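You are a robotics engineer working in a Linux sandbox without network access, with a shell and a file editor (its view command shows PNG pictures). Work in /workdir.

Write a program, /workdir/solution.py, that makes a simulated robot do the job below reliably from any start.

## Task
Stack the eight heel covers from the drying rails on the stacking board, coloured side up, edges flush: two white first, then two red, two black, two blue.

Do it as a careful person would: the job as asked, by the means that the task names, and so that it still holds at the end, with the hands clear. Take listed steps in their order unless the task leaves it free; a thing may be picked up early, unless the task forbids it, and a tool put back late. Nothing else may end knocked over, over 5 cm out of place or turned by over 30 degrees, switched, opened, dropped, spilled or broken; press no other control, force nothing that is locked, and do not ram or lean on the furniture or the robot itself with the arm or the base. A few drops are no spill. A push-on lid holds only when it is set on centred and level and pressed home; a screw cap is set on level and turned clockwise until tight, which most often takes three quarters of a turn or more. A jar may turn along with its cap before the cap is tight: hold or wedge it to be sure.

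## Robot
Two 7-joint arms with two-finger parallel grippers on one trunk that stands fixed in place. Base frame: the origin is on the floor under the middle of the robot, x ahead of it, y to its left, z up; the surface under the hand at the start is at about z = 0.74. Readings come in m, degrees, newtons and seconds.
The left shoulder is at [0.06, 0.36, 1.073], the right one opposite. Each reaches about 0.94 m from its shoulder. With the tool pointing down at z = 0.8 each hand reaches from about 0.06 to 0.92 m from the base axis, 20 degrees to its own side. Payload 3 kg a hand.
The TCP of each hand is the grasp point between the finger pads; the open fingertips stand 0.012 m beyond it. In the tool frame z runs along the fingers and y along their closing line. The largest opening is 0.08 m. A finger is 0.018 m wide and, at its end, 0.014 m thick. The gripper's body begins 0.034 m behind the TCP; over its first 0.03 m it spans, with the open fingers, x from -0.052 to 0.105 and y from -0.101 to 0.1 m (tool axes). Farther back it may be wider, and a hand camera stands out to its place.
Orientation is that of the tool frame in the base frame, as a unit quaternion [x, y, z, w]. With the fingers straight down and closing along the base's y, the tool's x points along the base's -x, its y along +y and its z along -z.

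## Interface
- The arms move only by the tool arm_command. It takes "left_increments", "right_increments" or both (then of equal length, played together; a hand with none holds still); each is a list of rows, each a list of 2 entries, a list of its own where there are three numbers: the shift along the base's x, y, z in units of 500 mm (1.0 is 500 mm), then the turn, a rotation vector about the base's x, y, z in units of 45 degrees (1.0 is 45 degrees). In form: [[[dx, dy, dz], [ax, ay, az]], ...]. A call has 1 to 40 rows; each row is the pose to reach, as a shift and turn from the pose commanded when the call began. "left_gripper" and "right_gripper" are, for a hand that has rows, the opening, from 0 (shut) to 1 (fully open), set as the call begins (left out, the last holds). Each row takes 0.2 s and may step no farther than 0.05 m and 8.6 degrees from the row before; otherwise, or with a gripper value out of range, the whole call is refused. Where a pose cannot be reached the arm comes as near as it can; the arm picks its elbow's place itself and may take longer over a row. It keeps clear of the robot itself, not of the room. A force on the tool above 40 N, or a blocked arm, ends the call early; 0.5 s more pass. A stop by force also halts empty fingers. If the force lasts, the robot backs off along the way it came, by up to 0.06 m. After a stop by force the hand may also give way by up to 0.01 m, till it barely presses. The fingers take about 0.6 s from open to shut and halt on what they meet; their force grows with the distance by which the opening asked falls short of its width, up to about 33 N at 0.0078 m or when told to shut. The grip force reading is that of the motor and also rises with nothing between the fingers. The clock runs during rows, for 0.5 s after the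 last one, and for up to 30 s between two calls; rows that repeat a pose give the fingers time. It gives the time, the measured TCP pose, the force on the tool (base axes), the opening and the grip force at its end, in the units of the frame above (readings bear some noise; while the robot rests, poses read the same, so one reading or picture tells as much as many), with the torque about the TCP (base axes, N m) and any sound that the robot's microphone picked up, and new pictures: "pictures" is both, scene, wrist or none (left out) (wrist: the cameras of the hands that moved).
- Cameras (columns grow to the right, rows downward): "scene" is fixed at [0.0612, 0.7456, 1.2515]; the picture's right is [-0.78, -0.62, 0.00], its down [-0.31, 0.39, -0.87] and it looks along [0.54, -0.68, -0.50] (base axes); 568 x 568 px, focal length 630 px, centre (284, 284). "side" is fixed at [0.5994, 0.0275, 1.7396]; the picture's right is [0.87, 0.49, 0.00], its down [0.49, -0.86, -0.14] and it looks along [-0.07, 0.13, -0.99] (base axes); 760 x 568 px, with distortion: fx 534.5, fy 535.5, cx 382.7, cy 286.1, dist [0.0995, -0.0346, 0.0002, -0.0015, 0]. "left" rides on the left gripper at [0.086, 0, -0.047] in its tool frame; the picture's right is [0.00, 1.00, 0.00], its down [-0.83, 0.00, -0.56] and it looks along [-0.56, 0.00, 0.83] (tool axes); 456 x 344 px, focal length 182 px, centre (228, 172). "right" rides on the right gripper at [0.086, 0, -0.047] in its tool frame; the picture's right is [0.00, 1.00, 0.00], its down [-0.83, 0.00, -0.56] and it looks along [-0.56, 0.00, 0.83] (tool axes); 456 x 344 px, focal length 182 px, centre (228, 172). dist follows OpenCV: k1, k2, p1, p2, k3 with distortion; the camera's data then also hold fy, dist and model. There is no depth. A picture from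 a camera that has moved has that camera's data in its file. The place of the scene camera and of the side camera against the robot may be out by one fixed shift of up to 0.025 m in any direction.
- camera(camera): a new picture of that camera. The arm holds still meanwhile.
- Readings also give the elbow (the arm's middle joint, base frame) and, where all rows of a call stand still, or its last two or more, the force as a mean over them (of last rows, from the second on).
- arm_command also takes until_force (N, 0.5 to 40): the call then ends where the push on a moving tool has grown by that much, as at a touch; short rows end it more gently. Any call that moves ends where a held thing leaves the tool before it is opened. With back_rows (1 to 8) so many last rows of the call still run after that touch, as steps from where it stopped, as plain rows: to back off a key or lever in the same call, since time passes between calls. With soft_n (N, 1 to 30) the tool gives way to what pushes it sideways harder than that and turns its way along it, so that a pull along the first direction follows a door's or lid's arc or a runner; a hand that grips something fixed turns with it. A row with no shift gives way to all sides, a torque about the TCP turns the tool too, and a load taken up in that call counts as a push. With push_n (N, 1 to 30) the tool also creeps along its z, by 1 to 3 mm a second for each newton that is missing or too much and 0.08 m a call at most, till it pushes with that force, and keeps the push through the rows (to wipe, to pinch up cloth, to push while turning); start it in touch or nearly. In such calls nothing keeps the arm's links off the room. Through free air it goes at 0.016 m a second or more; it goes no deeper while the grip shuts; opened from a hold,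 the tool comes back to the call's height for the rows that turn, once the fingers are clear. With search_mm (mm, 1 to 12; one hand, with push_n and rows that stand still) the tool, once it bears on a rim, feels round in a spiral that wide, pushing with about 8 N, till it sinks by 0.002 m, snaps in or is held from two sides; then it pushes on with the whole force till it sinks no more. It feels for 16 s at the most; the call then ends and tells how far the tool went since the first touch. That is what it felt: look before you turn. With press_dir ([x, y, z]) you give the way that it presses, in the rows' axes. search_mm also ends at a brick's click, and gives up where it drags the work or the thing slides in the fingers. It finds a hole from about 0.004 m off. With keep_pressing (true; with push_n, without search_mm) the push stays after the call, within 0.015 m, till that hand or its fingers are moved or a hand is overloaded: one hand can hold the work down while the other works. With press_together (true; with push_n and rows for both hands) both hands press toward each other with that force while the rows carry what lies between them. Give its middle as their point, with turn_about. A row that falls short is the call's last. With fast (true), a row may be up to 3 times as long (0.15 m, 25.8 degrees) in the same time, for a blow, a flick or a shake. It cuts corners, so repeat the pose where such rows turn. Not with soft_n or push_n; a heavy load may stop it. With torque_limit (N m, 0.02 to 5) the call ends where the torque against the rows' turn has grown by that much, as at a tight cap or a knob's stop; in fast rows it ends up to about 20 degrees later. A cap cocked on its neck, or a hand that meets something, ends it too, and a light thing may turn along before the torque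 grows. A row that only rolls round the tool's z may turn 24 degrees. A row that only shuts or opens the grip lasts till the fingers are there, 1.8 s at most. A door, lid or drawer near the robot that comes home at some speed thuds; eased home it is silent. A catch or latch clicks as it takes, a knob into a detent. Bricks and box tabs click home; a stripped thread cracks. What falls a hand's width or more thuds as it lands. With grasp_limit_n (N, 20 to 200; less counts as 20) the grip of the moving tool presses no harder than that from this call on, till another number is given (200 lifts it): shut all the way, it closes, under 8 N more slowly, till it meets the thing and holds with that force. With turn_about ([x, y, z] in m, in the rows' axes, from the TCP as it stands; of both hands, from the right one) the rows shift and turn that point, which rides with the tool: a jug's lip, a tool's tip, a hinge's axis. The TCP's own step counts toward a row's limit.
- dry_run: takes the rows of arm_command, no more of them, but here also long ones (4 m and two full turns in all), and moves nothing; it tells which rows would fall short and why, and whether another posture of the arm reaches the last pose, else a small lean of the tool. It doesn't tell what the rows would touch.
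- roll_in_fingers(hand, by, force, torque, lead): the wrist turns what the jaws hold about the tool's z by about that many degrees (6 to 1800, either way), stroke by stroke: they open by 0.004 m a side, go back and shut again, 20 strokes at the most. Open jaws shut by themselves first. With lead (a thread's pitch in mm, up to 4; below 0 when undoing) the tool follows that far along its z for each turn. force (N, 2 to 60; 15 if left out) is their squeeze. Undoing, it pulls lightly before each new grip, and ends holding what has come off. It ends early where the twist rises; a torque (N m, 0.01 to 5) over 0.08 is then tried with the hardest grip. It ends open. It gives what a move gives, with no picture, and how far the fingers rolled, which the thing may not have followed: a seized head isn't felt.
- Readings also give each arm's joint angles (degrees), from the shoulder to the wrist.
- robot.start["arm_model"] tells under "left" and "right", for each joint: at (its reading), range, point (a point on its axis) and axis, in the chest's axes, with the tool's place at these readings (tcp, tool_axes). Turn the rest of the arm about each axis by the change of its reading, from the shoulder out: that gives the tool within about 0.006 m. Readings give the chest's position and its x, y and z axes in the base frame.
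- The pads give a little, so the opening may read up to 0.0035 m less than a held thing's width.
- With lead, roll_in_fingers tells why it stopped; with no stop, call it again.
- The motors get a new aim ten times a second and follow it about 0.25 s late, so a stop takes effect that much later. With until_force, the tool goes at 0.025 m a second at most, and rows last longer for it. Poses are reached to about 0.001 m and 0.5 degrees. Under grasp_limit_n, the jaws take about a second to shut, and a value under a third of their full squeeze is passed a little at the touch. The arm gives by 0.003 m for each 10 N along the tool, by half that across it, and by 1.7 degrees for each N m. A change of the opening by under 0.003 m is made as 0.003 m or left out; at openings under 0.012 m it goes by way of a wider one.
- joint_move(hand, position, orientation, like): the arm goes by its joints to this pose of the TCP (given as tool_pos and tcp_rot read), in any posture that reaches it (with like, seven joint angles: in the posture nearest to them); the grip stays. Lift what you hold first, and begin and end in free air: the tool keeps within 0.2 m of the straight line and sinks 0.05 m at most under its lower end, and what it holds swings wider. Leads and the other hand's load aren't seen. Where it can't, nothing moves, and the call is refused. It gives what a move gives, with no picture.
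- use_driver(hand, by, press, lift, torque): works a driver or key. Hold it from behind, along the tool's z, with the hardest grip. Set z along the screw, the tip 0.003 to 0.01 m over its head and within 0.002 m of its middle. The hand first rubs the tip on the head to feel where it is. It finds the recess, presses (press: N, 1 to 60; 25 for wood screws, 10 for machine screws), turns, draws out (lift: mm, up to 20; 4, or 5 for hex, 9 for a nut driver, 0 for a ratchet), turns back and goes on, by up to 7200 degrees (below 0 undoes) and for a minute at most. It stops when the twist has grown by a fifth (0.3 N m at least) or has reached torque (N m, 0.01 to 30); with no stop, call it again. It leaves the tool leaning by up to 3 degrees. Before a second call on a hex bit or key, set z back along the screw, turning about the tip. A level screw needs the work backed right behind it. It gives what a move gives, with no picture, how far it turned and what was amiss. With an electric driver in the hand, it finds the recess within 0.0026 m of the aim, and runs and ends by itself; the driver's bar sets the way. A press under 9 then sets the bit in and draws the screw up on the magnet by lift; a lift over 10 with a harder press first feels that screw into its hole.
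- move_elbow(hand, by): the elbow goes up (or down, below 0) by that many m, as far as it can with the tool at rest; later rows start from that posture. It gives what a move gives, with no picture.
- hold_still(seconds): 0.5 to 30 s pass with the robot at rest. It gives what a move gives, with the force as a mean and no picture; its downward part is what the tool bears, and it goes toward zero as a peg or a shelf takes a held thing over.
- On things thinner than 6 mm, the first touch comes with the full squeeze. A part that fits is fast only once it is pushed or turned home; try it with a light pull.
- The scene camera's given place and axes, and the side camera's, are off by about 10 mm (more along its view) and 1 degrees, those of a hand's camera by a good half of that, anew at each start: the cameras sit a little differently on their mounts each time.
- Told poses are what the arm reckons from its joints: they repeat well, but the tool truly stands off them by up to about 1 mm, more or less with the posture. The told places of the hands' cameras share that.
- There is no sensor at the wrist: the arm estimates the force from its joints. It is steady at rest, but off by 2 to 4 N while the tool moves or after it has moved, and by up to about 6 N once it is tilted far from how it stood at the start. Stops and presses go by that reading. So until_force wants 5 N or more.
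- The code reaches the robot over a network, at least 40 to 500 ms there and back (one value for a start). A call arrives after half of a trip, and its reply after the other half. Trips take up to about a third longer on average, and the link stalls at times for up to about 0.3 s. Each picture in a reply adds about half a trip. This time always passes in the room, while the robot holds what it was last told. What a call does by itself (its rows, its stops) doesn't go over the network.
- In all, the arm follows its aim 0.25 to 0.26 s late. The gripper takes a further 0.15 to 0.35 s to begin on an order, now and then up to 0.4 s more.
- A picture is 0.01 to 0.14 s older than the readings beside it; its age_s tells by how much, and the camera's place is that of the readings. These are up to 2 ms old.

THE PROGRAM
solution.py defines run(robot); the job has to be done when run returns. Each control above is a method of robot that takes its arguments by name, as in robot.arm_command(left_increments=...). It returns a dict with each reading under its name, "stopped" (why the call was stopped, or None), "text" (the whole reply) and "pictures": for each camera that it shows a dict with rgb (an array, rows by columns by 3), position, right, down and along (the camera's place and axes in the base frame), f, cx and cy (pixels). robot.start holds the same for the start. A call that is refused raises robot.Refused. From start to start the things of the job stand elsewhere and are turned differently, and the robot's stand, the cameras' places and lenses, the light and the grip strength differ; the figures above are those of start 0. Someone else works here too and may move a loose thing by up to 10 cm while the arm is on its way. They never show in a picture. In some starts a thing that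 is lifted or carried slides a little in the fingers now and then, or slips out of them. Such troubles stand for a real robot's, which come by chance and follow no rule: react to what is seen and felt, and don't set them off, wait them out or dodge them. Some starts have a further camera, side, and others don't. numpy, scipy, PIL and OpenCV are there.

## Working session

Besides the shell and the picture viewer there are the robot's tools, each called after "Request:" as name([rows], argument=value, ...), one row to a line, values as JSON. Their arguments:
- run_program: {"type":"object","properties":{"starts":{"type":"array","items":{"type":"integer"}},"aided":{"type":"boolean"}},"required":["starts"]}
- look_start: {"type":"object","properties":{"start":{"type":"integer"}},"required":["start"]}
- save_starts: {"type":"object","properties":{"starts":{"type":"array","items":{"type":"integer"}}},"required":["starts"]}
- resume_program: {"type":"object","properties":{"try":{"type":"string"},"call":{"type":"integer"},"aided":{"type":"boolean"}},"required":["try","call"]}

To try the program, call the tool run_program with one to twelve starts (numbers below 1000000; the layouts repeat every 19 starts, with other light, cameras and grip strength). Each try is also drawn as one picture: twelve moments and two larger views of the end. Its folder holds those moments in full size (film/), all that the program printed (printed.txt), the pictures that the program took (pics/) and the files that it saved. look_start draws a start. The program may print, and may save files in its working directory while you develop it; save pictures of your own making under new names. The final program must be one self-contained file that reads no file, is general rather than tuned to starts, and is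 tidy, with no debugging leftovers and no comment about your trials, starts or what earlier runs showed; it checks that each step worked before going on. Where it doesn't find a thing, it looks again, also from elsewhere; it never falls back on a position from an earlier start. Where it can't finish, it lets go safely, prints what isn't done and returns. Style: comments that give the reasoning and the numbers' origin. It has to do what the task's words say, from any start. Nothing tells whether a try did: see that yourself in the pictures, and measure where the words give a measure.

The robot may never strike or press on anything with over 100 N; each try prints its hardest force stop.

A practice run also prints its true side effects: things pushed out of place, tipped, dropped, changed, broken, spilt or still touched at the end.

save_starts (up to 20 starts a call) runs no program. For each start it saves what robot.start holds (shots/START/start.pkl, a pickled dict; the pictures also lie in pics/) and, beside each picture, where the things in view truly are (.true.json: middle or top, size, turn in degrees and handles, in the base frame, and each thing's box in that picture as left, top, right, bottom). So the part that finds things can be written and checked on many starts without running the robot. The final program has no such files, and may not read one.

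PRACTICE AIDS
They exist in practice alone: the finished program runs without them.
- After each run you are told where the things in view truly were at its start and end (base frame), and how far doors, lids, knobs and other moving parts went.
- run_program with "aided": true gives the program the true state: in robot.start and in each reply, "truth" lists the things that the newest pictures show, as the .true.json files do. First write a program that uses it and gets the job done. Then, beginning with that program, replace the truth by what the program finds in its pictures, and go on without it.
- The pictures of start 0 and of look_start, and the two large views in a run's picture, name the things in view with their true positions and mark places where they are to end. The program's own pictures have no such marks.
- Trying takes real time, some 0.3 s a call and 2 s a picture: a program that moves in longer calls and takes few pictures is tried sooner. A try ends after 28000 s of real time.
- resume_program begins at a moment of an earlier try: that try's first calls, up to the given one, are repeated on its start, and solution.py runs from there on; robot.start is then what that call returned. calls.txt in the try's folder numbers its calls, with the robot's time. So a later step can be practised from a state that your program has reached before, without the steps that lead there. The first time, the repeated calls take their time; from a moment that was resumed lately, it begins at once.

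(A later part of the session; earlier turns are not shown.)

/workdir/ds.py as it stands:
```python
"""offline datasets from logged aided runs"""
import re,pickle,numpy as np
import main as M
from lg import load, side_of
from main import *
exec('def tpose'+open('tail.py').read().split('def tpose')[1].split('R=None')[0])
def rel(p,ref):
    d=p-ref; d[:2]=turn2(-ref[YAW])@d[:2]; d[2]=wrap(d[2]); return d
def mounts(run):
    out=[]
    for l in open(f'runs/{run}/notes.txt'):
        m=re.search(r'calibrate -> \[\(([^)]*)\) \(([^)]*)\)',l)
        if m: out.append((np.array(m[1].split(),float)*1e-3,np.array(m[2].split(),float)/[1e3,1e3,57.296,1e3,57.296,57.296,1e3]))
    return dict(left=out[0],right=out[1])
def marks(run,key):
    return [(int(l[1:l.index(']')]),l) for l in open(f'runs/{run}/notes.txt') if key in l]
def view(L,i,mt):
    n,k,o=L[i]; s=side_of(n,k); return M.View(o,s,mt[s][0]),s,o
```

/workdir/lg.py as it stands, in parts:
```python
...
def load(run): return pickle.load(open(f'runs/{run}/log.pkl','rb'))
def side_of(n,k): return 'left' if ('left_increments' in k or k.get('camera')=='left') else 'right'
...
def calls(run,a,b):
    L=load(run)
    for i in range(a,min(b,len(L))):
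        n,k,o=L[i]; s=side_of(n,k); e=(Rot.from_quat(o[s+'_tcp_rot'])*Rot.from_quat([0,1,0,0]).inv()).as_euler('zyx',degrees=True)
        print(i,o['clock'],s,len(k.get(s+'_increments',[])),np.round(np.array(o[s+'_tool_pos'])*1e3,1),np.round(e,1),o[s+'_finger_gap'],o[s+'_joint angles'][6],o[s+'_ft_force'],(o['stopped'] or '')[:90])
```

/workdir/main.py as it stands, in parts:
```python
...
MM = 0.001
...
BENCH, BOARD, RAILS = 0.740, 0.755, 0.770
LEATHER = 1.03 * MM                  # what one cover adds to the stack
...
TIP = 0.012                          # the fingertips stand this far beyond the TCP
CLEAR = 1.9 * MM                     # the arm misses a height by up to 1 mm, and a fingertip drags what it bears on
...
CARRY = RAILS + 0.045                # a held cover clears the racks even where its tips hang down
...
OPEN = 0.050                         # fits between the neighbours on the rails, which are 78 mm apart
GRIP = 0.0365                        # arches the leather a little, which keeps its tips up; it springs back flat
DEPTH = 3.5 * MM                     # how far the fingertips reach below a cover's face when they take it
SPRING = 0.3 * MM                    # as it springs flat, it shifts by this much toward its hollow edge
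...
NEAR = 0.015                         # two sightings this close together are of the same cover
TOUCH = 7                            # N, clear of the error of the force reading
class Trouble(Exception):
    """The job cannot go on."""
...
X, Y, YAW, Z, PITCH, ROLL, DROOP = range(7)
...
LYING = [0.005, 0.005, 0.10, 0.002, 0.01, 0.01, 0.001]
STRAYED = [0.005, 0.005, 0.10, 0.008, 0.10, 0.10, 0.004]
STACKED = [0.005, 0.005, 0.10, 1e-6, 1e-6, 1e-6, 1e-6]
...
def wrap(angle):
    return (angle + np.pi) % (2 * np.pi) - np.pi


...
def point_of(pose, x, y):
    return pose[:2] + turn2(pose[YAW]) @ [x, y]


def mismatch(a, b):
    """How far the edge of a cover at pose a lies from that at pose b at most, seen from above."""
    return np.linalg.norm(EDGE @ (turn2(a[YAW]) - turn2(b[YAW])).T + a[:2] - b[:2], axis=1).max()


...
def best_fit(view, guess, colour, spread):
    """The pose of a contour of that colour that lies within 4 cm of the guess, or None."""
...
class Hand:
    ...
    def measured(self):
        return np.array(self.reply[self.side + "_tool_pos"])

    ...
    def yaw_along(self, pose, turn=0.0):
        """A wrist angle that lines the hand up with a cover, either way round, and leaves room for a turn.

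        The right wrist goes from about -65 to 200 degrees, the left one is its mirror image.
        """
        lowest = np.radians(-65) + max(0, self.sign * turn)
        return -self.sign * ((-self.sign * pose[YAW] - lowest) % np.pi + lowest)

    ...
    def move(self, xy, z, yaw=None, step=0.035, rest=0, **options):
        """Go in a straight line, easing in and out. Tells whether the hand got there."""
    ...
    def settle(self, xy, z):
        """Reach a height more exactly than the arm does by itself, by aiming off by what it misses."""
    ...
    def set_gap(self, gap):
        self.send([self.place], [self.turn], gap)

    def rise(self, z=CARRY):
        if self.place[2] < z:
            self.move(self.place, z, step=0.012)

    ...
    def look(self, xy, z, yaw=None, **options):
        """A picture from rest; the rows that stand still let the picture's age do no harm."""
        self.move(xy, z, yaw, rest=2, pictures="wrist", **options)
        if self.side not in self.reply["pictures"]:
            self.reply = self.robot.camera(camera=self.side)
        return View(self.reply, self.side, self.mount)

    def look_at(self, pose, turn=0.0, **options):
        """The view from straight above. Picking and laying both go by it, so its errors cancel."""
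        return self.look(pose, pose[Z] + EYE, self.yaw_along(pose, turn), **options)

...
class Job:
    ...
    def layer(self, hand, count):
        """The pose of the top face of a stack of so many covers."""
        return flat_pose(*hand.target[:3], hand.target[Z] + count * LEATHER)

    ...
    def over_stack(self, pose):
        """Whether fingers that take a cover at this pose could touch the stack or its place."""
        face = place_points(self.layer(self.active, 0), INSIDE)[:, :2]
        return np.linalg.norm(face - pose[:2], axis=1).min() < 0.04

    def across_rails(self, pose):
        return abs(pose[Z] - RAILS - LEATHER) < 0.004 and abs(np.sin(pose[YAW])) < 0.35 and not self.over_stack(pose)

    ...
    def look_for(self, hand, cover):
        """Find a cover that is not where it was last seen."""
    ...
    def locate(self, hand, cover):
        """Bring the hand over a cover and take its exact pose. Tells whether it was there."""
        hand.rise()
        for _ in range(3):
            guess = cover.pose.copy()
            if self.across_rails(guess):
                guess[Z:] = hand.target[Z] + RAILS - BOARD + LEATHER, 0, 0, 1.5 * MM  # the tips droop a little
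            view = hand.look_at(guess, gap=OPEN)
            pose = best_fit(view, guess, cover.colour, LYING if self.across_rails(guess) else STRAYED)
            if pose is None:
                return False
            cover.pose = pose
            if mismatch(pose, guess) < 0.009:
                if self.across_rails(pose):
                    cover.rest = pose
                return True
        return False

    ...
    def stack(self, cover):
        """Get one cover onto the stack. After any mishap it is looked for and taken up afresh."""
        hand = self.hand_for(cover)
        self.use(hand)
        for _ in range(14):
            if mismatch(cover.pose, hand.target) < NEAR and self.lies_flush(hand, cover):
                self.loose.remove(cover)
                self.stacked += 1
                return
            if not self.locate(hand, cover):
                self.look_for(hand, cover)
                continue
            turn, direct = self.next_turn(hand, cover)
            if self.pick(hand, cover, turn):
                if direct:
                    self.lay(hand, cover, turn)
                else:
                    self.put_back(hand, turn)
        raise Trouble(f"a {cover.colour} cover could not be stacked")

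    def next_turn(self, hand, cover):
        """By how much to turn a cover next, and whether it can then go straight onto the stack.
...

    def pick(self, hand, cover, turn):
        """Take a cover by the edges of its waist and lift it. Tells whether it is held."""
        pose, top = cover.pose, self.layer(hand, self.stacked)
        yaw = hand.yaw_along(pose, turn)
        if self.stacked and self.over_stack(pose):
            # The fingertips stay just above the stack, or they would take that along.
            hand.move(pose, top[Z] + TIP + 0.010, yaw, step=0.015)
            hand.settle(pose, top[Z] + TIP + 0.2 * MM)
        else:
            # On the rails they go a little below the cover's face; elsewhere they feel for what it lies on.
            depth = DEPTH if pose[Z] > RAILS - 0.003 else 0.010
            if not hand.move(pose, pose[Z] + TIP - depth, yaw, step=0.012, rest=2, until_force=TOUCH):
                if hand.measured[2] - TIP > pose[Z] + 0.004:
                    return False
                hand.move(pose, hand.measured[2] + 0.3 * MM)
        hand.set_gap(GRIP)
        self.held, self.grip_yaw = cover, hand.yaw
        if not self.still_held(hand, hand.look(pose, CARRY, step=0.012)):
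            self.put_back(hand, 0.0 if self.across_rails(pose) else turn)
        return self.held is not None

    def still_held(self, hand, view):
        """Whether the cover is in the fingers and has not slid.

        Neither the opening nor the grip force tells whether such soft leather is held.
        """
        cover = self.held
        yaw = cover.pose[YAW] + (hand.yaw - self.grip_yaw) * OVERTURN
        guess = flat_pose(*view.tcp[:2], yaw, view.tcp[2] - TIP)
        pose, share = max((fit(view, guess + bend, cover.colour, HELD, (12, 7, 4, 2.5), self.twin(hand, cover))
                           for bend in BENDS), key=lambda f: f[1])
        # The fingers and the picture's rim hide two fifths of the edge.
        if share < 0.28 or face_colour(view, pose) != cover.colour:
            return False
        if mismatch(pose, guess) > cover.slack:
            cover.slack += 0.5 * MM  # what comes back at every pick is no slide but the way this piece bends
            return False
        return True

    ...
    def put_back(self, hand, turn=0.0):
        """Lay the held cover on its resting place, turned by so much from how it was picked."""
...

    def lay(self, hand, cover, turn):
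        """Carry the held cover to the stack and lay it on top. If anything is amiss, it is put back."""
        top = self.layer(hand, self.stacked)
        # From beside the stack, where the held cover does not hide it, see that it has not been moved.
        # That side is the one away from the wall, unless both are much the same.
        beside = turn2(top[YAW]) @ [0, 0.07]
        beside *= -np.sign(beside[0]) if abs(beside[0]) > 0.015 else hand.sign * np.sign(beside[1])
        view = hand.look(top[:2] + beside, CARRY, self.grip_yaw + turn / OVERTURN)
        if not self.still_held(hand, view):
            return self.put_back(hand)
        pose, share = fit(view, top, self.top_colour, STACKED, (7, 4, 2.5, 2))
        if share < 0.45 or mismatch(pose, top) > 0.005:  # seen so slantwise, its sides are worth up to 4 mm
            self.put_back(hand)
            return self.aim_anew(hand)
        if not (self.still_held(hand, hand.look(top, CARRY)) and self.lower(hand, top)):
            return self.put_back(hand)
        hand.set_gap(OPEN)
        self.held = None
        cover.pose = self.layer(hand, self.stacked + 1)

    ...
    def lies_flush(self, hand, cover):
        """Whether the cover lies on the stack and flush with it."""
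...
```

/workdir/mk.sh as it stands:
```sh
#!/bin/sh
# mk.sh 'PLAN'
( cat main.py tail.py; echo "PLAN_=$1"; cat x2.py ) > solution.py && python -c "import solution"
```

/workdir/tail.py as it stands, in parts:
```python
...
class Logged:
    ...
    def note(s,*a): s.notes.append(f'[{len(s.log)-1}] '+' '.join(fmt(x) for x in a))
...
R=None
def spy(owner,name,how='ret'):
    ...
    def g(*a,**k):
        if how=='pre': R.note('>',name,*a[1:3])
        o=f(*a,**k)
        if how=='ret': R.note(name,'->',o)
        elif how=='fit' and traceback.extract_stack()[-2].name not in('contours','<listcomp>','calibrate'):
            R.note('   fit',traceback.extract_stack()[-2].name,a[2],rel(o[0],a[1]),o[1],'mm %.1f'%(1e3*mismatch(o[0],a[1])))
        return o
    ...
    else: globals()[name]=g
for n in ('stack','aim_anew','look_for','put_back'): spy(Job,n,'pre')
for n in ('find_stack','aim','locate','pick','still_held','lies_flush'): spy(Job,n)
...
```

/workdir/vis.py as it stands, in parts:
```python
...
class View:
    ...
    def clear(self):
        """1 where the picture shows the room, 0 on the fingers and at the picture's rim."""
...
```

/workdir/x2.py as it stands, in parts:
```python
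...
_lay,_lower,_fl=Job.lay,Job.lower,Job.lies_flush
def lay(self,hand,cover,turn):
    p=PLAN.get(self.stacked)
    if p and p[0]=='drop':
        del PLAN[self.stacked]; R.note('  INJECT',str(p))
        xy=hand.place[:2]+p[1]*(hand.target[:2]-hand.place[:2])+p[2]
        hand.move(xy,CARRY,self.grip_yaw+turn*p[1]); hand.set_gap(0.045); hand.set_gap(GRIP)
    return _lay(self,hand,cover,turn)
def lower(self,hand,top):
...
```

View /workdir/v.png

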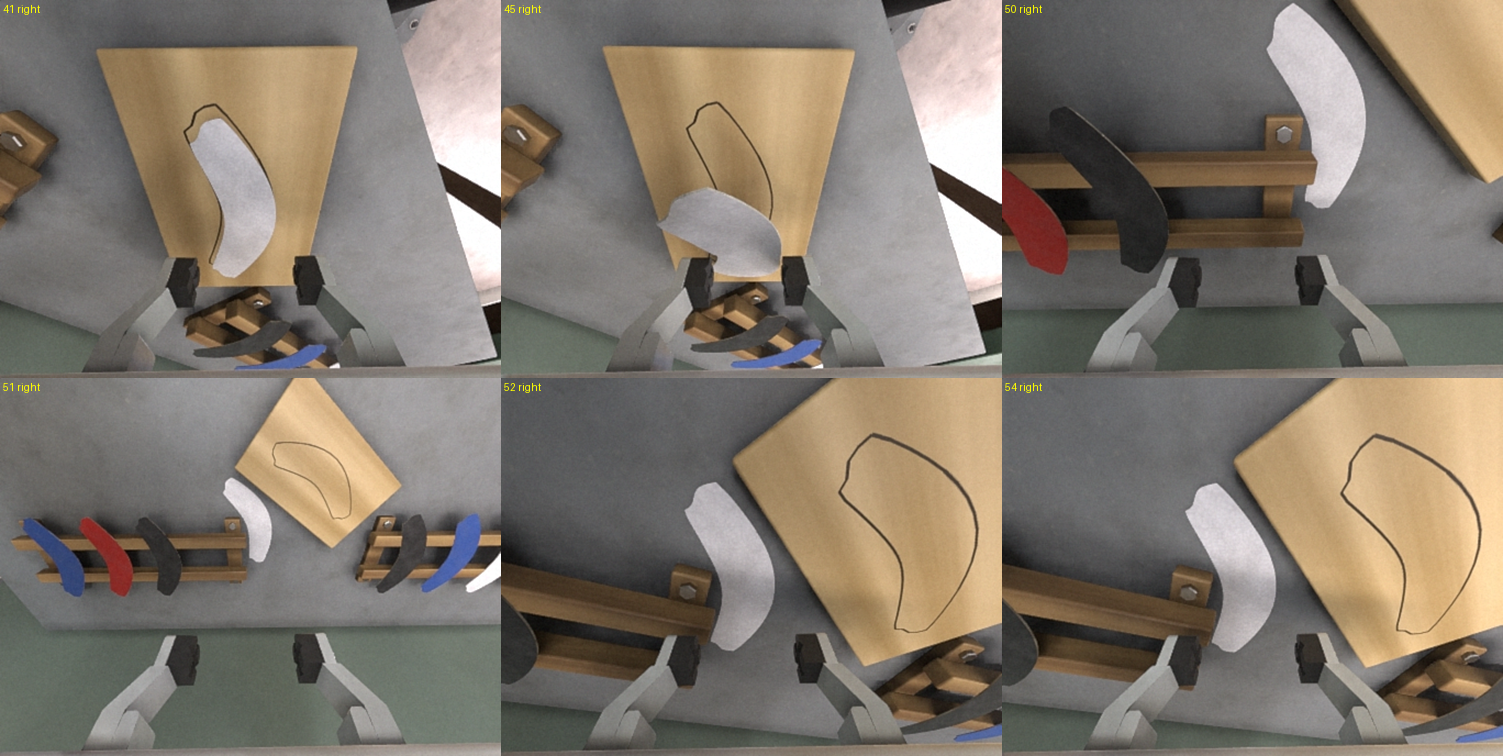

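```bash
cd /workdir && python - <<'E'
s=open('main.py').read()
def rep(a,b):
    global s
    assert s.count(a)==1,a
    s=s.replace(a,b)
rep('''            guess = cover.pose.copy()
            if self.across_rails(guess):
                guess[Z:] = hand.target[Z] + RAILS - BOARD + LEATHER, 0, 0, 1.5 * MM  # the tips droop a little
            view = hand.look_at(guess, gap=OPEN)
            pose = best_fit(view, guess, cover.colour, LYING if self.across_rails(guess) else STRAYED)
''','''            guess, spread = cover.pose.copy(), STRAYED
            if self.across_rails(guess):
                guess[Z:], spread = (hand.target[Z] + RAILS - BOARD + LEATHER, 0, 0, 1.5 * MM), LYING  # its tips droop
            elif self.on_top(guess):
                guess[Z:], spread = self.layer(hand, self.stacked + 1)[Z:], STACKED
            pose = best_fit(hand.look_at(guess, gap=OPEN), guess, cover.colour, spread)
''')
rep('''    def across_rails(self, pose):
''','''    def on_top(self, pose):
        """Whether a cover lies roughly where it belongs."""
        return mismatch(pose, self.active.target) < NEAR

    def across_rails(self, pose):
''')
rep('''            if mismatch(cover.pose, hand.target) < NEAR and self.lies_flush(hand, cover):
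''','''            if self.on_top(cover.pose) and self.lies_flush(hand, cover):
''')
rep('''                self.look_for(hand, cover)
                continue
            turn, direct = self.next_turn(hand, cover)
            if self.pick(hand, cover, turn):
                if direct:
                    self.lay(hand, cover, turn)
                else:
                    self.put_back(hand, turn)
''','''                self.look_for(hand, cover)
            elif self.on_top(cover.pose):
                self.shift(hand, cover)
            else:
                turn, direct = self.next_turn(hand, cover)
                if self.pick(hand, cover, turn):
                    (self.lay if direct else self.put_back)(hand, turn)
''')
a=s.index("    def pick(self, hand, cover, turn):"); b=s.index("    def still_held(")
s=s[:a]+'''    def grip(self, hand, pose, turn):
        """Shut the fingers on the edges of a cover's waist."""
        top, yaw = self.layer(hand, self.stacked), hand.yaw_along(pose, turn)
        if self.stacked and self.over_stack(pose):
            # The fingertips stay just above the stack, or they would take that along.
            hand.move(pose, top[Z] + TIP + 0.010, yaw, step=0.015)
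            hand.settle(pose, top[Z] + TIP + 0.2 * MM)
            return hand.set_gap(GRIP)
        # On the rails they go a little below the cover's face; elsewhere they bear lightly on what it lies on.
        depth = DEPTH if pose[Z] > RAILS - 0.003 else 0.010
        for along in (0, 0.012, -0.012):  # where a finger lands on something, there may be room beside that
            spot = point_of(pose, along, 0)
            free = hand.move(spot, pose[Z] + TIP - depth, yaw, step=0.012, rest=2, until_force=TOUCH)
            if hand.measured[2] - TIP < pose[Z] + 0.004:
                if not free:
                    hand.move(hand.measured, hand.measured[2] - 0.5 * MM)
                return hand.set_gap(GRIP)
            hand.rise()
        raise Trouble("the fingers find no room beside a cover")

    def pick(self, hand, cover, turn):
        """Take a cover and lift it. Tells whether it is held."""
        pose = cover.pose
        self.grip(hand, pose, turn)
        self.held, self.grip_yaw = cover, hand.yaw
        if not self.still_held(hand, hand.look(hand.place, CARRY, step=0.012)):
            self.put_back(hand, 0.0 if self.across_rails(pose) else turn)
        return self.held is not None

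    def shift(self, hand, cover):
        """Slide a cover that lies a little off into place. Held by the very fingertips, it is not lifted clear."""
        turn = wrap(hand.target[YAW] - cover.pose[YAW])
        self.grip(hand, cover.pose, turn)
        z = self.layer(hand, self.stacked)[Z] + TIP + CLEAR
        hand.move(hand.place, z)
        hand.move(point_of(hand.target, 0, SPRING), z, hand.yaw + turn, step=0.003, rest=2)
        hand.set_gap(OPEN)
        cover.pose = self.layer(hand, self.stacked + 1)

'''+s[b:]
rep('''    def lay(self, hand, cover, turn):
        """Carry the held cover to the stack and lay it on top. If anything is amiss, it is put back."""
        top = self.layer(hand, self.stacked)
''','''    def lay(self, hand, turn):
        """Carry the held cover to the stack and lay it on top. If anything is amiss, it is put back."""
        cover, top = self.held, self.layer(hand, self.stacked)
''')
open('main.py','w').write(s)
t=open('x2.py').read().replace("def lay(self,hand,cover,turn):","def lay(self,hand,turn):").replace("_lay(self,hand,cover,turn)","_lay(self,hand,turn)")
open('x2.py','w').write(t)
t=open('tail.py').read().replace("'look_for','put_back')","'look_for','put_back','shift')")
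t=t.replace("""        elif how=='fit' and traceback.extract_stack()[-2].name not in('contours','<listcomp>','calibrate'):
            R.note('   fit',traceback.extract_stack()[-2].name,""","""        elif how=='fit' and traceback.extract_stack()[-2].name not in('contours','<listcomp>','calibrate'):
            R.note('   fit',traceback.extract_stack()[-2].name.replace('<genexpr>','still_held'),""")
open('tail.py','w').write(t)
E
./mk.sh "{0:('slide',(6,0,0)),1:('slide',(0,-5,0)),2:('slide',(0,5,0)),3:('slide',(0,0,5)),5:('slide',(-5,-3,0)),6:('slide',(4,2,-4)),7:('slide',(7,0,0))}"
```

```text
(no output)
```

Request:
run_program(starts=[312,307], aided=true)

```text
start 312: the program ran to its end; ended at 1162 s after 427 calls; force stops 0; side effects: none; picture: runs/019_start312/film.png
truly, at the start (base frame, m): heel cover middle [0.545, 0.294, 0.77], its own corners [[0.514, 0.317, 0.771], [0.488, 0.271, 0.77], [0.602, 0.271, 0.77], [0.576, 0.317, 0.771]], 100% lying open; heel cover middle [0.545, -0.158, 0.77], its own corners [[0.514, -0.135, 0.771], [0.488, -0.181, 0.77], [0.602, -0.181, 0.77], [0.576, -0.135, 0.771]], 100% lying open; heel cover middle [0.545, 0.372, 0.77], its own corners [[0.514, 0.395, 0.771], [0.488, 0.349, 0.77], [0.602, 0.349, 0.77], [0.576, 0.395, 0.771]], 100% lying open; heel cover middle [0.545, -0.314, 0.77], its own corners [[0.514, -0.291, 0.771], [0.488, -0.337, 0.77], [0.602, -0.337, 0.77], [0.576, -0.291, 0.771]], 100% lying open; heel cover middle [0.545, 0.138, 0.77], its own corners [[0.514, 0.161, 0.771], [0.488, 0.115, 0.77], [0.602, 0.115, 0.77], [0.576, 0.161, 0.771]], 100% lying open; heel cover middle [0.545, -0.236, 0.77], its own corners [[0.514, -0.213, 0.771], [0.488, -0.259, 0.77], [0.602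, -0.259, 0.77], [0.576, -0.213, 0.771]], 100% lying open; heel cover middle [0.545, 0.216, 0.77], its own corners [[0.514, 0.239, 0.771], [0.488, 0.193, 0.77], [0.602, 0.193, 0.77], [0.576, 0.239, 0.771]], 100% lying open; heel cover middle [0.545, -0.392, 0.77], its own corners [[0.514, -0.369, 0.771], [0.488, -0.415, 0.77], [0.602, -0.415, 0.77], [0.576, -0.369, 0.771]], 100% lying open; stacking board middle [0.429, -0.007, 0.747], turned -38.0 degrees
truly, at the end (base frame, m): heel cover middle [0.433, -0.01, 0.757], its own corners [[0.396, -0.02, 0.757], [0.415, -0.069, 0.756], [0.487, 0.021, 0.756], [0.435, 0.029, 0.757]], 100% lying open; heel cover middle [0.429, -0.004, 0.755], its own corners [[0.392, -0.014, 0.756], [0.41, -0.063, 0.755], [0.483, 0.025, 0.755], [0.431, 0.034, 0.756]], 100% lying open; heel cover middle [0.432, -0.009, 0.758], its own corners [[0.395, -0.019, 0.757], [0.414, -0.068, 0.757], [0.485, 0.022, 0.757], [0.433, 0.029, 0.758]], 100% lying open; heel cover middle [0.431, -0.008, 0.759], its own corners [[0.394, -0.019, 0.759], [0.414, -0.068, 0.758], [0.484, 0.022, 0.758], [0.432, 0.03, 0.759]], 100% lying open; heel cover middle [0.431, -0.008, 0.761], its own corners [[0.394, -0.019, 0.761], [0.415, -0.068, 0.76], [0.484, 0.023, 0.76], [0.432, 0.03, 0.761]], 100% lying open; heel cover middle [0.433, -0.011, 0.76], its own corners [[0.396, -0.021, 0.76], [0.414, -0.07, 0.759], [0.487, 0.019, 0.759], [0.435, 0.027, 0.76]], 100% lying open; heel cover middle [0.431, -0.008, 0.762], its own corners [[0.394, -0.019, 0.762], [0.414, -0.067, 0.761], [0.484, 0.024, 0.762], [0.432, 0.031, 0.762]], 100% lying open; heel cover middle [0.432, -0.006, 0.763], its own corners [[0.395, -0.017, 0.763], [0.415, -0.066, 0.762], [0.486, 0.025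, 0.763], [0.434, 0.032, 0.763]], 100% lying open; stacking board middle [0.431, -0.008, 0.747], turned -38.0 degrees; silver trim plate middle [0.365, 0.74, 0.744], turned -112.0 degrees; white block heel middle [0.3, 0.81, 0.762], turned -98.0 degrees
All eight covers are stacked.

start 307: the program ran to its end; ended at 1608 s after 304 calls; force stops 0; side effects: none; picture: runs/019_start307/film.png
truly, at the start (base frame, m): heel cover middle [0.595, 0.295, 0.77], its own corners [[0.564, 0.317, 0.771], [0.538, 0.272, 0.77], [0.652, 0.272, 0.77], [0.626, 0.317, 0.771]], 100% lying open; heel cover middle [0.595, -0.157, 0.77], its own corners [[0.564, -0.135, 0.771], [0.538, -0.18, 0.77], [0.652, -0.18, 0.77], [0.626, -0.135, 0.771]], 100% lying open; heel cover middle [0.595, 0.373, 0.77], its own corners [[0.564, 0.395, 0.771], [0.538, 0.35, 0.77], [0.652, 0.35, 0.77], [0.626, 0.395, 0.771]], 100% lying open; heel cover middle [0.595, -0.313, 0.77], its own corners [[0.564, -0.291, 0.771], [0.538, -0.336, 0.77], [0.652, -0.336, 0.77], [0.626, -0.291, 0.771]], 100% lying open; heel cover middle [0.595, 0.139, 0.77], its own corners [[0.564, 0.161, 0.771], [0.538, 0.116, 0.77], [0.652, 0.116, 0.77], [0.626, 0.161, 0.771]], 100% lying open; heel cover middle [0.595, -0.235, 0.77], its own corners [[0.564, -0.213, 0.771], [0.538, -0.258, 0.77], [0.652, -0.258, 0.77], [0.626, -0.213, 0.771]], 100% lying open; heel cover middle [0.595, 0.217, 0.77], its own corners [[0.564, 0.239, 0.771], [0.538, 0.194, 0.77], [0.652, 0.194, 0.77], [0.626, 0.239, 0.771]], 100% lying open; heel cover middle [0.595, -0.391, 0.77], its own corners [[0.564, -0.369, 0.771], [0.538, -0.414, 0.77], [0.652, -0.414, 0.77], [0.626, -0.369, 0.771]], 100% lying open;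 stacking board middle [0.652, 0.006, 0.747], turned -60.0 degrees
truly, at the end (base frame, m): heel cover middle [0.656, -0.001, 0.757], its own corners [[0.618, 0.002, 0.757], [0.619, -0.05, 0.756], [0.717, 0.008, 0.756], [0.671, 0.034, 0.757]], 100% lying open; heel cover middle [0.655, 0.006, 0.756], its own corners [[0.616, 0.009, 0.756], [0.617, -0.043, 0.756], [0.715, 0.015, 0.756], [0.67, 0.041, 0.756]], 100% lying open; heel cover middle [0.595, 0.373, 0.77], its own corners [[0.564, 0.395, 0.771], [0.538, 0.35, 0.77], [0.652, 0.35, 0.77], [0.626, 0.395, 0.771]], 100% lying open; heel cover middle [0.595, -0.313, 0.77], its own corners [[0.564, -0.291, 0.771], [0.538, -0.336, 0.77], [0.652, -0.336, 0.77], [0.626, -0.291, 0.771]], 100% lying open; heel cover middle [0.595, 0.139, 0.77], its own corners [[0.564, 0.161, 0.771], [0.538, 0.116, 0.77], [0.652, 0.116, 0.77], [0.626, 0.161, 0.771]], 100% lying open; heel cover middle [0.595, -0.235, 0.77], its own corners [[0.564, -0.213, 0.771], [0.538, -0.258, 0.77], [0.652, -0.258, 0.77], [0.626, -0.213, 0.771]], 100% lying open; heel cover middle [0.595, 0.217, 0.77], its own corners [[0.564, 0.239, 0.771], [0.538, 0.194, 0.77], [0.652, 0.194, 0.77], [0.626, 0.239, 0.771]], 100% lying open; heel cover middle [0.595, -0.391, 0.77], its own corners [[0.564, -0.369, 0.771], [0.538, -0.414, 0.77], [0.652, -0.414, 0.77], [0.626, -0.369, 0.771]], 100% lying open; stacking board middle [0.653, 0.007, 0.747], turned -60.0 degrees
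Not done (a white cover could not be stacked). Still to be stacked: white, red, red, black, black, blue, blue.
```

```bash
cd /workdir && for r in 312 307; do echo == $r; grep -E "INJECT|TRUE|look_for|aim_anew|> shift|> put_back" runs/019_start$r/notes.txt | cut -c1-130 | head -48; done
```

```text
== 312
[33]   INJECT ('slide', (6, 0, 0))
[39]   TRUE False (6.1 0.8 0.1)
[41] > shift right white(425.0 3.8 51.5 756.1 0.0 -0.0 -0.0)
[49]   TRUE True (2.2 -1.1 -0.8)
[57]   INJECT ('slide', (0, -5, 0))
[61]   TRUE True (3.3 0.1 -0.7) (1.3 -3.2 -0.3)
[68]   INJECT ('slide', (0, 5, 0))
[74]   TRUE False (3.3 0.1 -0.7) (1.3 -3.2 -0.3) (1.7 6.4 0.7)
[76] > shift left red(418.5 0.9 51.7 758.5 0.0 -0.0 -0.0)
[87]   TRUE False (3.0 7.0 -0.7) (1.9 3.5 -0.7) (0.9 0.1 -0.2)
[89] > shift left red(422.9 -4.1 51.5 758.5 0.0 -0.0 -0.0)
[104]   TRUE False (3.0 7.0 -0.7) (1.5 3.6 -0.2) (1.7 0.9 -0.5)
[106] > shift left red(422.5 -2.5 51.4 758.5 0.0 -0.0 -0.0)
[121]   TRUE False (3.0 7.0 -0.7) (1.7 3.4 -0.5) (1.7 0.7 -0.2)
[123] > shift left red(422.9 -3.1 51.4 758.5 0.0 -0.0 -0.0)
[138]   TRUE False (3.0 7.0 -0.7) (1.9 3.5 -0.7) (1.4 1.3 0.2)
[140] > shift left red(422.5 -2.4 51.4 758.5 0.0 0.0 -0.0)
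[151]   TRUE False (3.6 6.2 -0.7) (1.3 3.2 -0.3) (1.1 1.5 -0.2)
[153] > shift left red(422.0 -2.7 51.6 758.5 0.0 -0.0 -0.0)
[168]   TRUE False (3.4 6.2 -1.1) (1.7 0.9 -0.5) (0.7 0.5 0.5)
[170] > shift left red(422.8 -3.5 51.4 758.5 0.0 -0.0 -0.0)
[181]   TRUE False (3.4 6.2 -1.1) (1.7 0.9 -0.5) (1.2 0.9 0.5)
[184] > shift left red(422.2 -3.1 51.7 758.5 0.0 -0.0 -0.0)
[194]   TRUE False (3.0 5.7 -0.9) (1.6 0.6 -0.4) (1.7 -0.0 0.3)
[196] > shift left red(423.6 -3.3 51.5 758.5 0.0 -0.0 -0.0)
[209]   TRUE True (3.2 4.8 -1.1) (1.4 -1.8 -0.3) (1.2 -0.2 0.0)
[217]   INJECT ('slide', (0, 0, 5))
[223]   TRUE False (0.3 -3.0 -0.4) (0.1 -1.4 -0.1) (1.6 -0.1 4.8)
[225] > shift right red(423.1 -0.3 56.4 759.2 0.0 0.0 -0.0)
[238]   TRUE True (0.3 -3.0 -0.4) (0.1 -1.4 -0.1) (-0.2 -0.6 0.4)
[245] > put_back right
[262]   TRUE True (0.1 -1.4 -0.1) (-0.2 -0.6 0.4) (-0.2 -0.3 0.3)
[270]   INJECT ('slide', (-5, -3, 0))
[276]   TRUE False (0.9 0.6 0.5) (0.9 0.9 0.4) (-4.4 -1.4 -0.7)
[277] > shift left black(425.8 -2.1 47.3 761.6 0.0 0.0 -0.0)
[288]   TRUE False (0.9 0.6 0.5) (0.3 -2.5 -0.9) (-6.8 -0.0 5.1)
[289] > shift left black(421.7 -7.1 51.5 761.6 0.0 0.0 -0.0)
[304]   TRUE False (0.9 0.6 0.5) (0.3 -2.5 -0.9) (-2.6 0.5 4.6)
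[305] > look_for left black(423.1 -3.6 51.7 761.6 0.0 0.0 0.0)
[333]   TRUE False (0.9 0.6 0.5) (0.3 -2.5 -0.9) (-2.6 0.5 4.6)
[335] > look_for left black(423.1 -3.6 51.7 761.6 0.0 0.0 0.0)
[357]   TRUE False (0.9 0.6 0.5) (0.3 -2.5 -0.9) (-2.6 0.5 4.6)
[358] > shift left black(421.3 -5.7 54.4 761.6 0.0 0.0 -0.0)
[373]   TRUE True (0.9 0.6 0.5) (0.3 -2.5 -0.9) (1.1 0.6 0.9)
[379]   INJECT ('slide', (4, 2, -4))
[385]   TRUE False (0.3 -2.5 -0.9) (1.1 0.6 0.9) (4.7 3.8 -3.7)
[386] > shift left blue(422.2 1.1 47.8 762.6 -0.0 -0.0 0.0)
[397]   TRUE True (0.3 -2.5 -0.9) (1.1 0.6 0.9) (1.4 1.1 0.9)
== 307
[33]   INJECT ('slide', (6, 0, 0))
[39]   TRUE False (6.2 -1.6 -0.3)
[41] > shift right white(652.0 15.1 30.0 755.5 0.0 -0.0 -0.0)
[49]   TRUE True (2.6 -0.4 -0.7)
[57]   INJECT ('slide', (0, -5, 0))
[63]   TRUE False (1.9 1.0 -0.1) (-0.4 -4.6 -0.1)
[65] > look_for left white(648.6 11.6 30.3 758.3 0.0 0.0 0.0)
[82]   TRUE False (1.4 1.3 -0.1) (-0.7 -4.8 -0.3)
[84] > look_for left white(648.6 11.6 30.3 758.3 0.0 0.0 0.0)
[101]   TRUE False (2.1 0.9 0.1) (-0.2 -5.0 0.4)
[103] > look_for left white(648.6 11.6 30.3 758.3 0.0 0.0 0.0)
[119]   TRUE False (2.1 0.9 0.1) (-0.3 -5.1 0.1)
[121] > look_for left white(648.6 11.6 30.3 758.3 0.0 0.0 0.0)
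[138]   TRUE False (2.1 0.9 0.1) (-0.2 -5.6 -0.4)
[140] > look_for left white(648.6 11.6 30.3 758.3 0.0 0.0 0.0)
[156]   TRUE False (2.1 0.9 0.1) (-0.2 -5.6 -0.4)
[158] > look_for left white(648.6 11.6 30.3 758.3 0.0 0.0 0.0)
[174]   TRUE False (1.8 1.6 -0.3) (-0.1 -4.8 0.1)
[177] > look_for left white(648.6 11.6 30.3 758.3 0.0 0.0 0.0)
[193]   TRUE False (1.9 2.2 -0.1) (-0.1 -4.8 0.1)
[195] > look_for left white(648.6 11.6 30.3 758.3 0.0 0.0 0.0)
[212]   TRUE False (1.9 2.2 -0.1) (-0.1 -4.8 0.1)
[214] > look_for left white(648.6 11.6 30.3 758.3 0.0 0.0 0.0)
[230]   TRUE False (1.9 2.2 -0.1) (-0.1 -4.8 0.1)
[232] > look_for left white(648.6 11.6 30.3 758.3 0.0 0.0 0.0)
[250]   TRUE False (1.9 1.9 0.4) (-0.0 -4.9 0.8)
[252] > look_for left white(648.6 11.6 30.3 758.3 0.0 0.0 0.0)
[269]   TRUE False (2.3 1.7 0.2) (-0.1 -5.1 0.5)
[271] > look_for left white(648.6 11.6 30.3 758.3 0.0 0.0 0.0)
[287]   TRUE False (2.3 1.7 0.2) (-0.1 -5.1 0.5)
[289] > look_for left white(648.6 11.6 30.3 758.3 0.0 0.0 0.0)
```

```bash
cd /workdir && python - <<'E'
from ds import *
import glob,os
for run in ['019_start307','019_start312','018_start308']:
    L=load(run); print(run)
    for i,(n,k,o) in enumerate(L):
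        if o['stopped'] and i:
            s=side_of(n,k); print('  ',i,s[0],'gap %.0f'%(o[s+'_finger_gap']*1e3),'tip z %.2f'%((o[s+'_tool_pos'][2]-TIP)*1e3),'F',o[s+'_ft_force'][2],end=';')
    print()
for p in ('016','017'):
    print(p,[round(m[1][Z]*1e3,1) for d in sorted(glob.glob(f'runs/{p}_*')) for m in mounts(os.path.basename(d)).values()])
import lg
lg.calls('019_start312',76,86)
E
```

```text
019_start307
   6 l gap 50 tip z 756.20 F -2.1;   19 r gap 50 tip z 754.50 F 2.3;   42 r gap 50 tip z 754.60 F 0.1;   77 l gap 0 tip z 758.50 F -1.1;   96 l gap 0 tip z 758.50 F 0.9;   115 l gap 0 tip z 758.30 F -1.7;   134 l gap 0 tip z 758.30 F -0.3;   152 l gap 0 tip z 758.40 F -0.8;   170 l gap 0 tip z 758.40 F -0.1;   189 l gap 0 tip z 758.40 F 0.1;   208 l gap 0 tip z 758.30 F 0.3;   226 l gap 0 tip z 758.40 F 0.5;   245 l gap 0 tip z 758.30 F -0.8;   264 l gap 0 tip z 758.30 F -0.4;   283 l gap 0 tip z 758.30 F -0.7;   301 l gap 0 tip z 758.40 F -0.1;
019_start312
   6 l gap 50 tip z 755.40 F 1.5;   19 r gap 50 tip z 755.10 F 0.9;   42 r gap 50 tip z 755.10 F 0.7;   353 l gap 0 tip z 761.50 F 1.7;
018_start308
   6 l gap 50 tip z 755.20 F 1.3;   19 r gap 50 tip z 755.80 F 0.6;   50 r gap 50 tip z 755.60 F -0.4;   192 r gap 0 tip z 759.90 F 1.0;
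016 [np.float64(755.4), np.float64(755.1), np.float64(754.6), np.float64(755.1), np.float64(755.9), np.float64(755.4), np.float64(755.9), np.float64(754.6), np.float64(755.1), np.float64(755.8), np.float64(755.1), np.float64(755.5), np.float64(755.8), np.float64(755.3), np.float64(754.8), np.float64(755.4), np.float64(755.4), np.float64(755.1), np.float64(754.6), np.float64(755.0)]
017 [np.float64(755.4), np.float64(755.1), np.float64(755.1), np.float64(755.7), np.float64(755.8), np.float64(755.5), np.float64(755.5), np.float64(755.1)]
76 233.7 left 3 [422.8  -2.9 812.7] [51.4  0.   0.1] 0.0502 88.7 [0.2, 1.8, 1.5] 
77 235.7 left 4 [418.2   2.  778.7] [51.6  0.   0.1] 0.0502 87.0 [-0.6, -1.1, 0.8] 
78 237.9 left 6 [418.6   1.7 770.5] [51.5  0.   0.1] 0.0502 86.7 [-0.9, 0.2, 0.7] 
79 239.4 left 3 [418.5   1.5 769.7] [51.5  0.   0.1] 0.0502 86.6 [-0.5, -0.5, 2.3] 
80 241.0 left 1 [418.6   1.5 769.7] [51.5  0.   0.1] 0.0365 86.6 [-0.5, -0.4, 1.8] 
81 242.1 left 1 [418.7   1.6 771.3] [51.5  0.   0.1] 0.0363 86.7 [-0.1, -1.1, 1.6] 
82 244.4 left 6 [422.7  -3.1 771.4] [51.5  0.   0.1] 0.0363 86.8 [-0.4, 0.4, 1.3] 
83 245.8 left 1 [422.7  -3.2 771.5] [51.6  0.   0.1] 0.0503 86.8 [-0.3, 0.3, 1.2] 
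84 247.3 left 3 [422.6  -2.5 792. ] [51.4  0.   0.1] 0.0503 87.7 [-1.6, 0.1, 0.2] 
85 248.8 left 3 [423.1  -2.9 812.7] [51.4  0.   0.1] 0.0503 88.7 [0.0, 0.7, 0.7] 
```

```bash
cd /workdir && grep -l "def make_flush" *.py runs/*/solution.py; grep -n -A32 "def make_flush" main_v2.py | head -80; grep -n -A22 "def shift_top" main_v2.py | head -40; grep -il "squar\|jog" *.py runs/*/solution.py
```

```text
main_v1.py
runs/010_start22/solution.py
runs/011_start22/solution.py
runs/012_start41/solution.py
runs/013_start101/solution.py
runs/013_start102/solution.py
runs/013_start103/solution.py
runs/013_start104/solution.py
runs/013_start105/solution.py
runs/013_start106/solution.py
arm.py
ba.py
e5.py
main.py
main_v1.py
main_v2.py
main_v3.py
solution.py
vis.py
x1.py
runs/005_start0/solution.py
runs/006_start0/solution.py
runs/007_start16/solution.py
runs/007_start3/solution.py
runs/008_start3/solution.py
runs/009_start19/solution.py
runs/009_start22/solution.py
runs/010_start22/solution.py
runs/011_start22/solution.py
runs/012_start41/solution.py
runs/013_start101/solution.py
runs/013_start102/solution.py
runs/013_start103/solution.py
runs/013_start104/solution.py
runs/013_start105/solution.py
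runs/013_start106/solution.py
runs/014_start201/solution.py
runs/014_start202/solution.py
runs/014_start203/solution.py
runs/014_start204/solution.py
runs/014_start205/solution.py
runs/014_start206/solution.py
runs/014_start207/solution.py
runs/014_start208/solution.py
runs/015_start205/solution.py
runs/015_start207/solution.py
runs/016_start304/solution.py
runs/016_start305/solution.py
runs/016_start306/solution.py
runs/016_start307/solution.py
runs/016_start308/solution.py
runs/016_start309/solution.py
runs/016_start310/solution.py
runs/016_start311/solution.py
runs/016_start312/solution.py
runs/016_start313/solution.py
runs/017_start304/solution.py
runs/017_start308/solution.py
runs/017_start310/solution.py
runs/017_start312/solution.py
runs/018_start308/solution.py
runs/018_start312/solution.py
runs/019_start307/solution.py
runs/019_start312/solution.py
```

```bash
cd /workdir && grep -n -A28 "def make_flush" main_v1.py | cut -c1-140; cat x1.py | head -70; grep -n -i "squar\|jog" runs/*/solution.py | grep -v least_squares | head
```

```text
746:    def make_flush(self, hand, cover):
747-        """See that the cover lies on the stack and flush with it, and push it into line if not."""
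748-        wanted = self.layer(hand, self.stacked + 1)
749-        under = wanted if cover.colour == self.top_colour else None
750-        for depth in (0.6 * MM, 0.85 * MM, 1.0 * MM, None):
751-            hand.rise(ABOVE_RAILS)
752-            view = hand.look_at(wanted, gap=OPEN)
753-            if not board_around(view, wanted, 0.006):
754-                self.aim_anew(hand)
755-                self.look_for(hand, cover)
756-                return False
757-            pose = best_fit(view, wanted, cover.colour, STACKED, under)
758-            if pose is None:
759-                raise Trouble(f"a {cover.colour} cover is lost")
760-            cover.pose, off = pose, mismatch(pose, wanted)
761-            if not self.stacked and off < 1.5 * FLUSH:
762-                for each in (self.left, self.right):  # the others are to be flush with this one, not with the line
763-                    each.target[:3] += (pose - wanted)[:3]
764-                return True
765-            if off < FLUSH or off > NEAR or depth is None:
766-                return off < 1.5 * FLUSH
767-            self.shift_top(hand, pose, depth)
768-
769-    def shift_top(self, hand, pose, depth):
770-        """Take the top cover alone, with the fingertips by depth below its face, and lay it in its place."""
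771-        z, yaw = pose[Z] + TIP - depth, hand.yaw
772-        hand.move(pose, z + 0.008, yaw + wrap(pose[YAW] - hand.target[YAW]), step=0.015)
773-        hand.settle(pose, z)
774-        hand.set_gap(GRIP)
# experiment: injected laying errors, truth after each stage, height by touch
def layers(job,hand,tag):
    o=R.log[-1][2]
    if not o['pictures']: o=R.camera(camera=hand.side)
    T=[t for t in o.get('truth',[]) if t['name']=='heel cover' and np.linalg.norm(np.array(t['centre'][:2])-hand.target[:2])<0.04]
    T.sort(key=lambda t:t['centre'][2]+np.mean(np.array(t['own_corners'])[:,2]))
    R.note('  TRUE',tag,' '.join(fmt(rel(tpose(t),hand.target)[:3]) for t in T[-3:]),[t['centre'][:2] for t in o.get('truth',[]) if t['name']=='stacking board'].__repr__())
ERR=[(5,0,-3),(5,0,0),(-4,0,3),(0,0,4),(0,4,0),(-6,2,-3),(8,0,-5),(-4,0,3)]
def lower(self,hand,top):
    e=ERR[self.stacked]; ERR[self.stacked]=(0,0,0); R.note('  inject',str(e))
    return hand.move(point_of(top,e[0]*MM,e[1]*MM+SPRING),top[Z]+TIP+CLEAR,hand.yaw+np.radians(e[2]),step=0.012,rest=2)
Job.lower=lower
_sq=Job.shift_top
def square(self,hand,pose,d):
    layers(self,hand,'before'); _sq(self,hand,pose,d)
Job.shift_top=square
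_mf=Job.make_flush
def mf(self,hand,cover):
    ok=_mf(self,hand,cover); layers(self,hand,'final')
    return ok
Job.make_flush=mf
runs/008_start3/solution.py:393:        h.set_gap(0.046); h.look(at(0,0,0.81),step=0.012); N('squared',g,alld(h.reply,tg))
runs/009_start19/solution.py:5:squares the stack between its fingers and checks the result in a picture.
runs/009_start19/solution.py:33:SQUARE = 0.040                       # pushes the edges into line without squeezing them
runs/009_start19/solution.py:716:        self.square(hand)
runs/009_start19/solution.py:719:    def square(self, hand):
runs/009_start19/solution.py:722:        hand.set_gap(SQUARE)
runs/009_start19/solution.py:754:        self.square(hand)
runs/009_start22/solution.py:5:squares the stack between its fingers and checks the result in a picture.
runs/009_start22/solution.py:33:SQUARE = 0.040                       # pushes the edges into line without squeezing them
runs/009_start22/solution.py:716:        self.square(hand)
```

```bash
cd /workdir && python - <<'E'
s=open('main.py').read()
def rep(a,b):
    global s
    assert s.count(a)==1,a
    s=s.replace(a,b)
a=s.index("    def shift(self, hand, cover):"); b=s.index("    def still_held(")
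s=s[:a]+s[b:]
a=s.index("            if self.on_top(cover.pose) and self.lies_flush"); b=s.index('        raise Trouble(f"a {cover.colour} cover could not be stacked")')
s=s[:a]+'''            laid = self.on_top(cover.pose)
            if laid and self.lies_flush(hand, cover):
                self.loose.remove(cover)
                self.stacked += 1
                return
            if not self.locate(hand, cover):
                self.look_for(hand, cover)
                if not laid:  # askew on its own colour it can only be felt, and the fingers centre it
                    continue
            turn, direct = self.next_turn(hand, cover)
            if self.pick(hand, cover, turn):
                (self.lay if direct else self.put_back)(hand, turn)
'''+s[b:]
rep("hand.move(pose, top[Z] + TIP + 0.010, yaw, step=0.015)","hand.move(pose, top[Z] + TIP + 0.010, yaw, step=0.015, gap=OPEN + 0.006)")
rep("hand.settle(pose, top[Z] + TIP + 0.2 * MM)","hand.settle(pose, top[Z] + TIP + LEATHER / 3)")
open('main.py','w').write(s)
t=open('tail.py').read().replace(",'shift')",")")
open('tail.py','w').write(t)
E
./mk.sh "{0:('slide',(6,0,0)),1:('slide',(0,-6,0)),2:('slide',(0,5,0)),3:('slide',(0,0,5)),5:('slide',(-5,-3,0)),6:('slide',(4,2,-4))}"
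```

```text
(no output)
```

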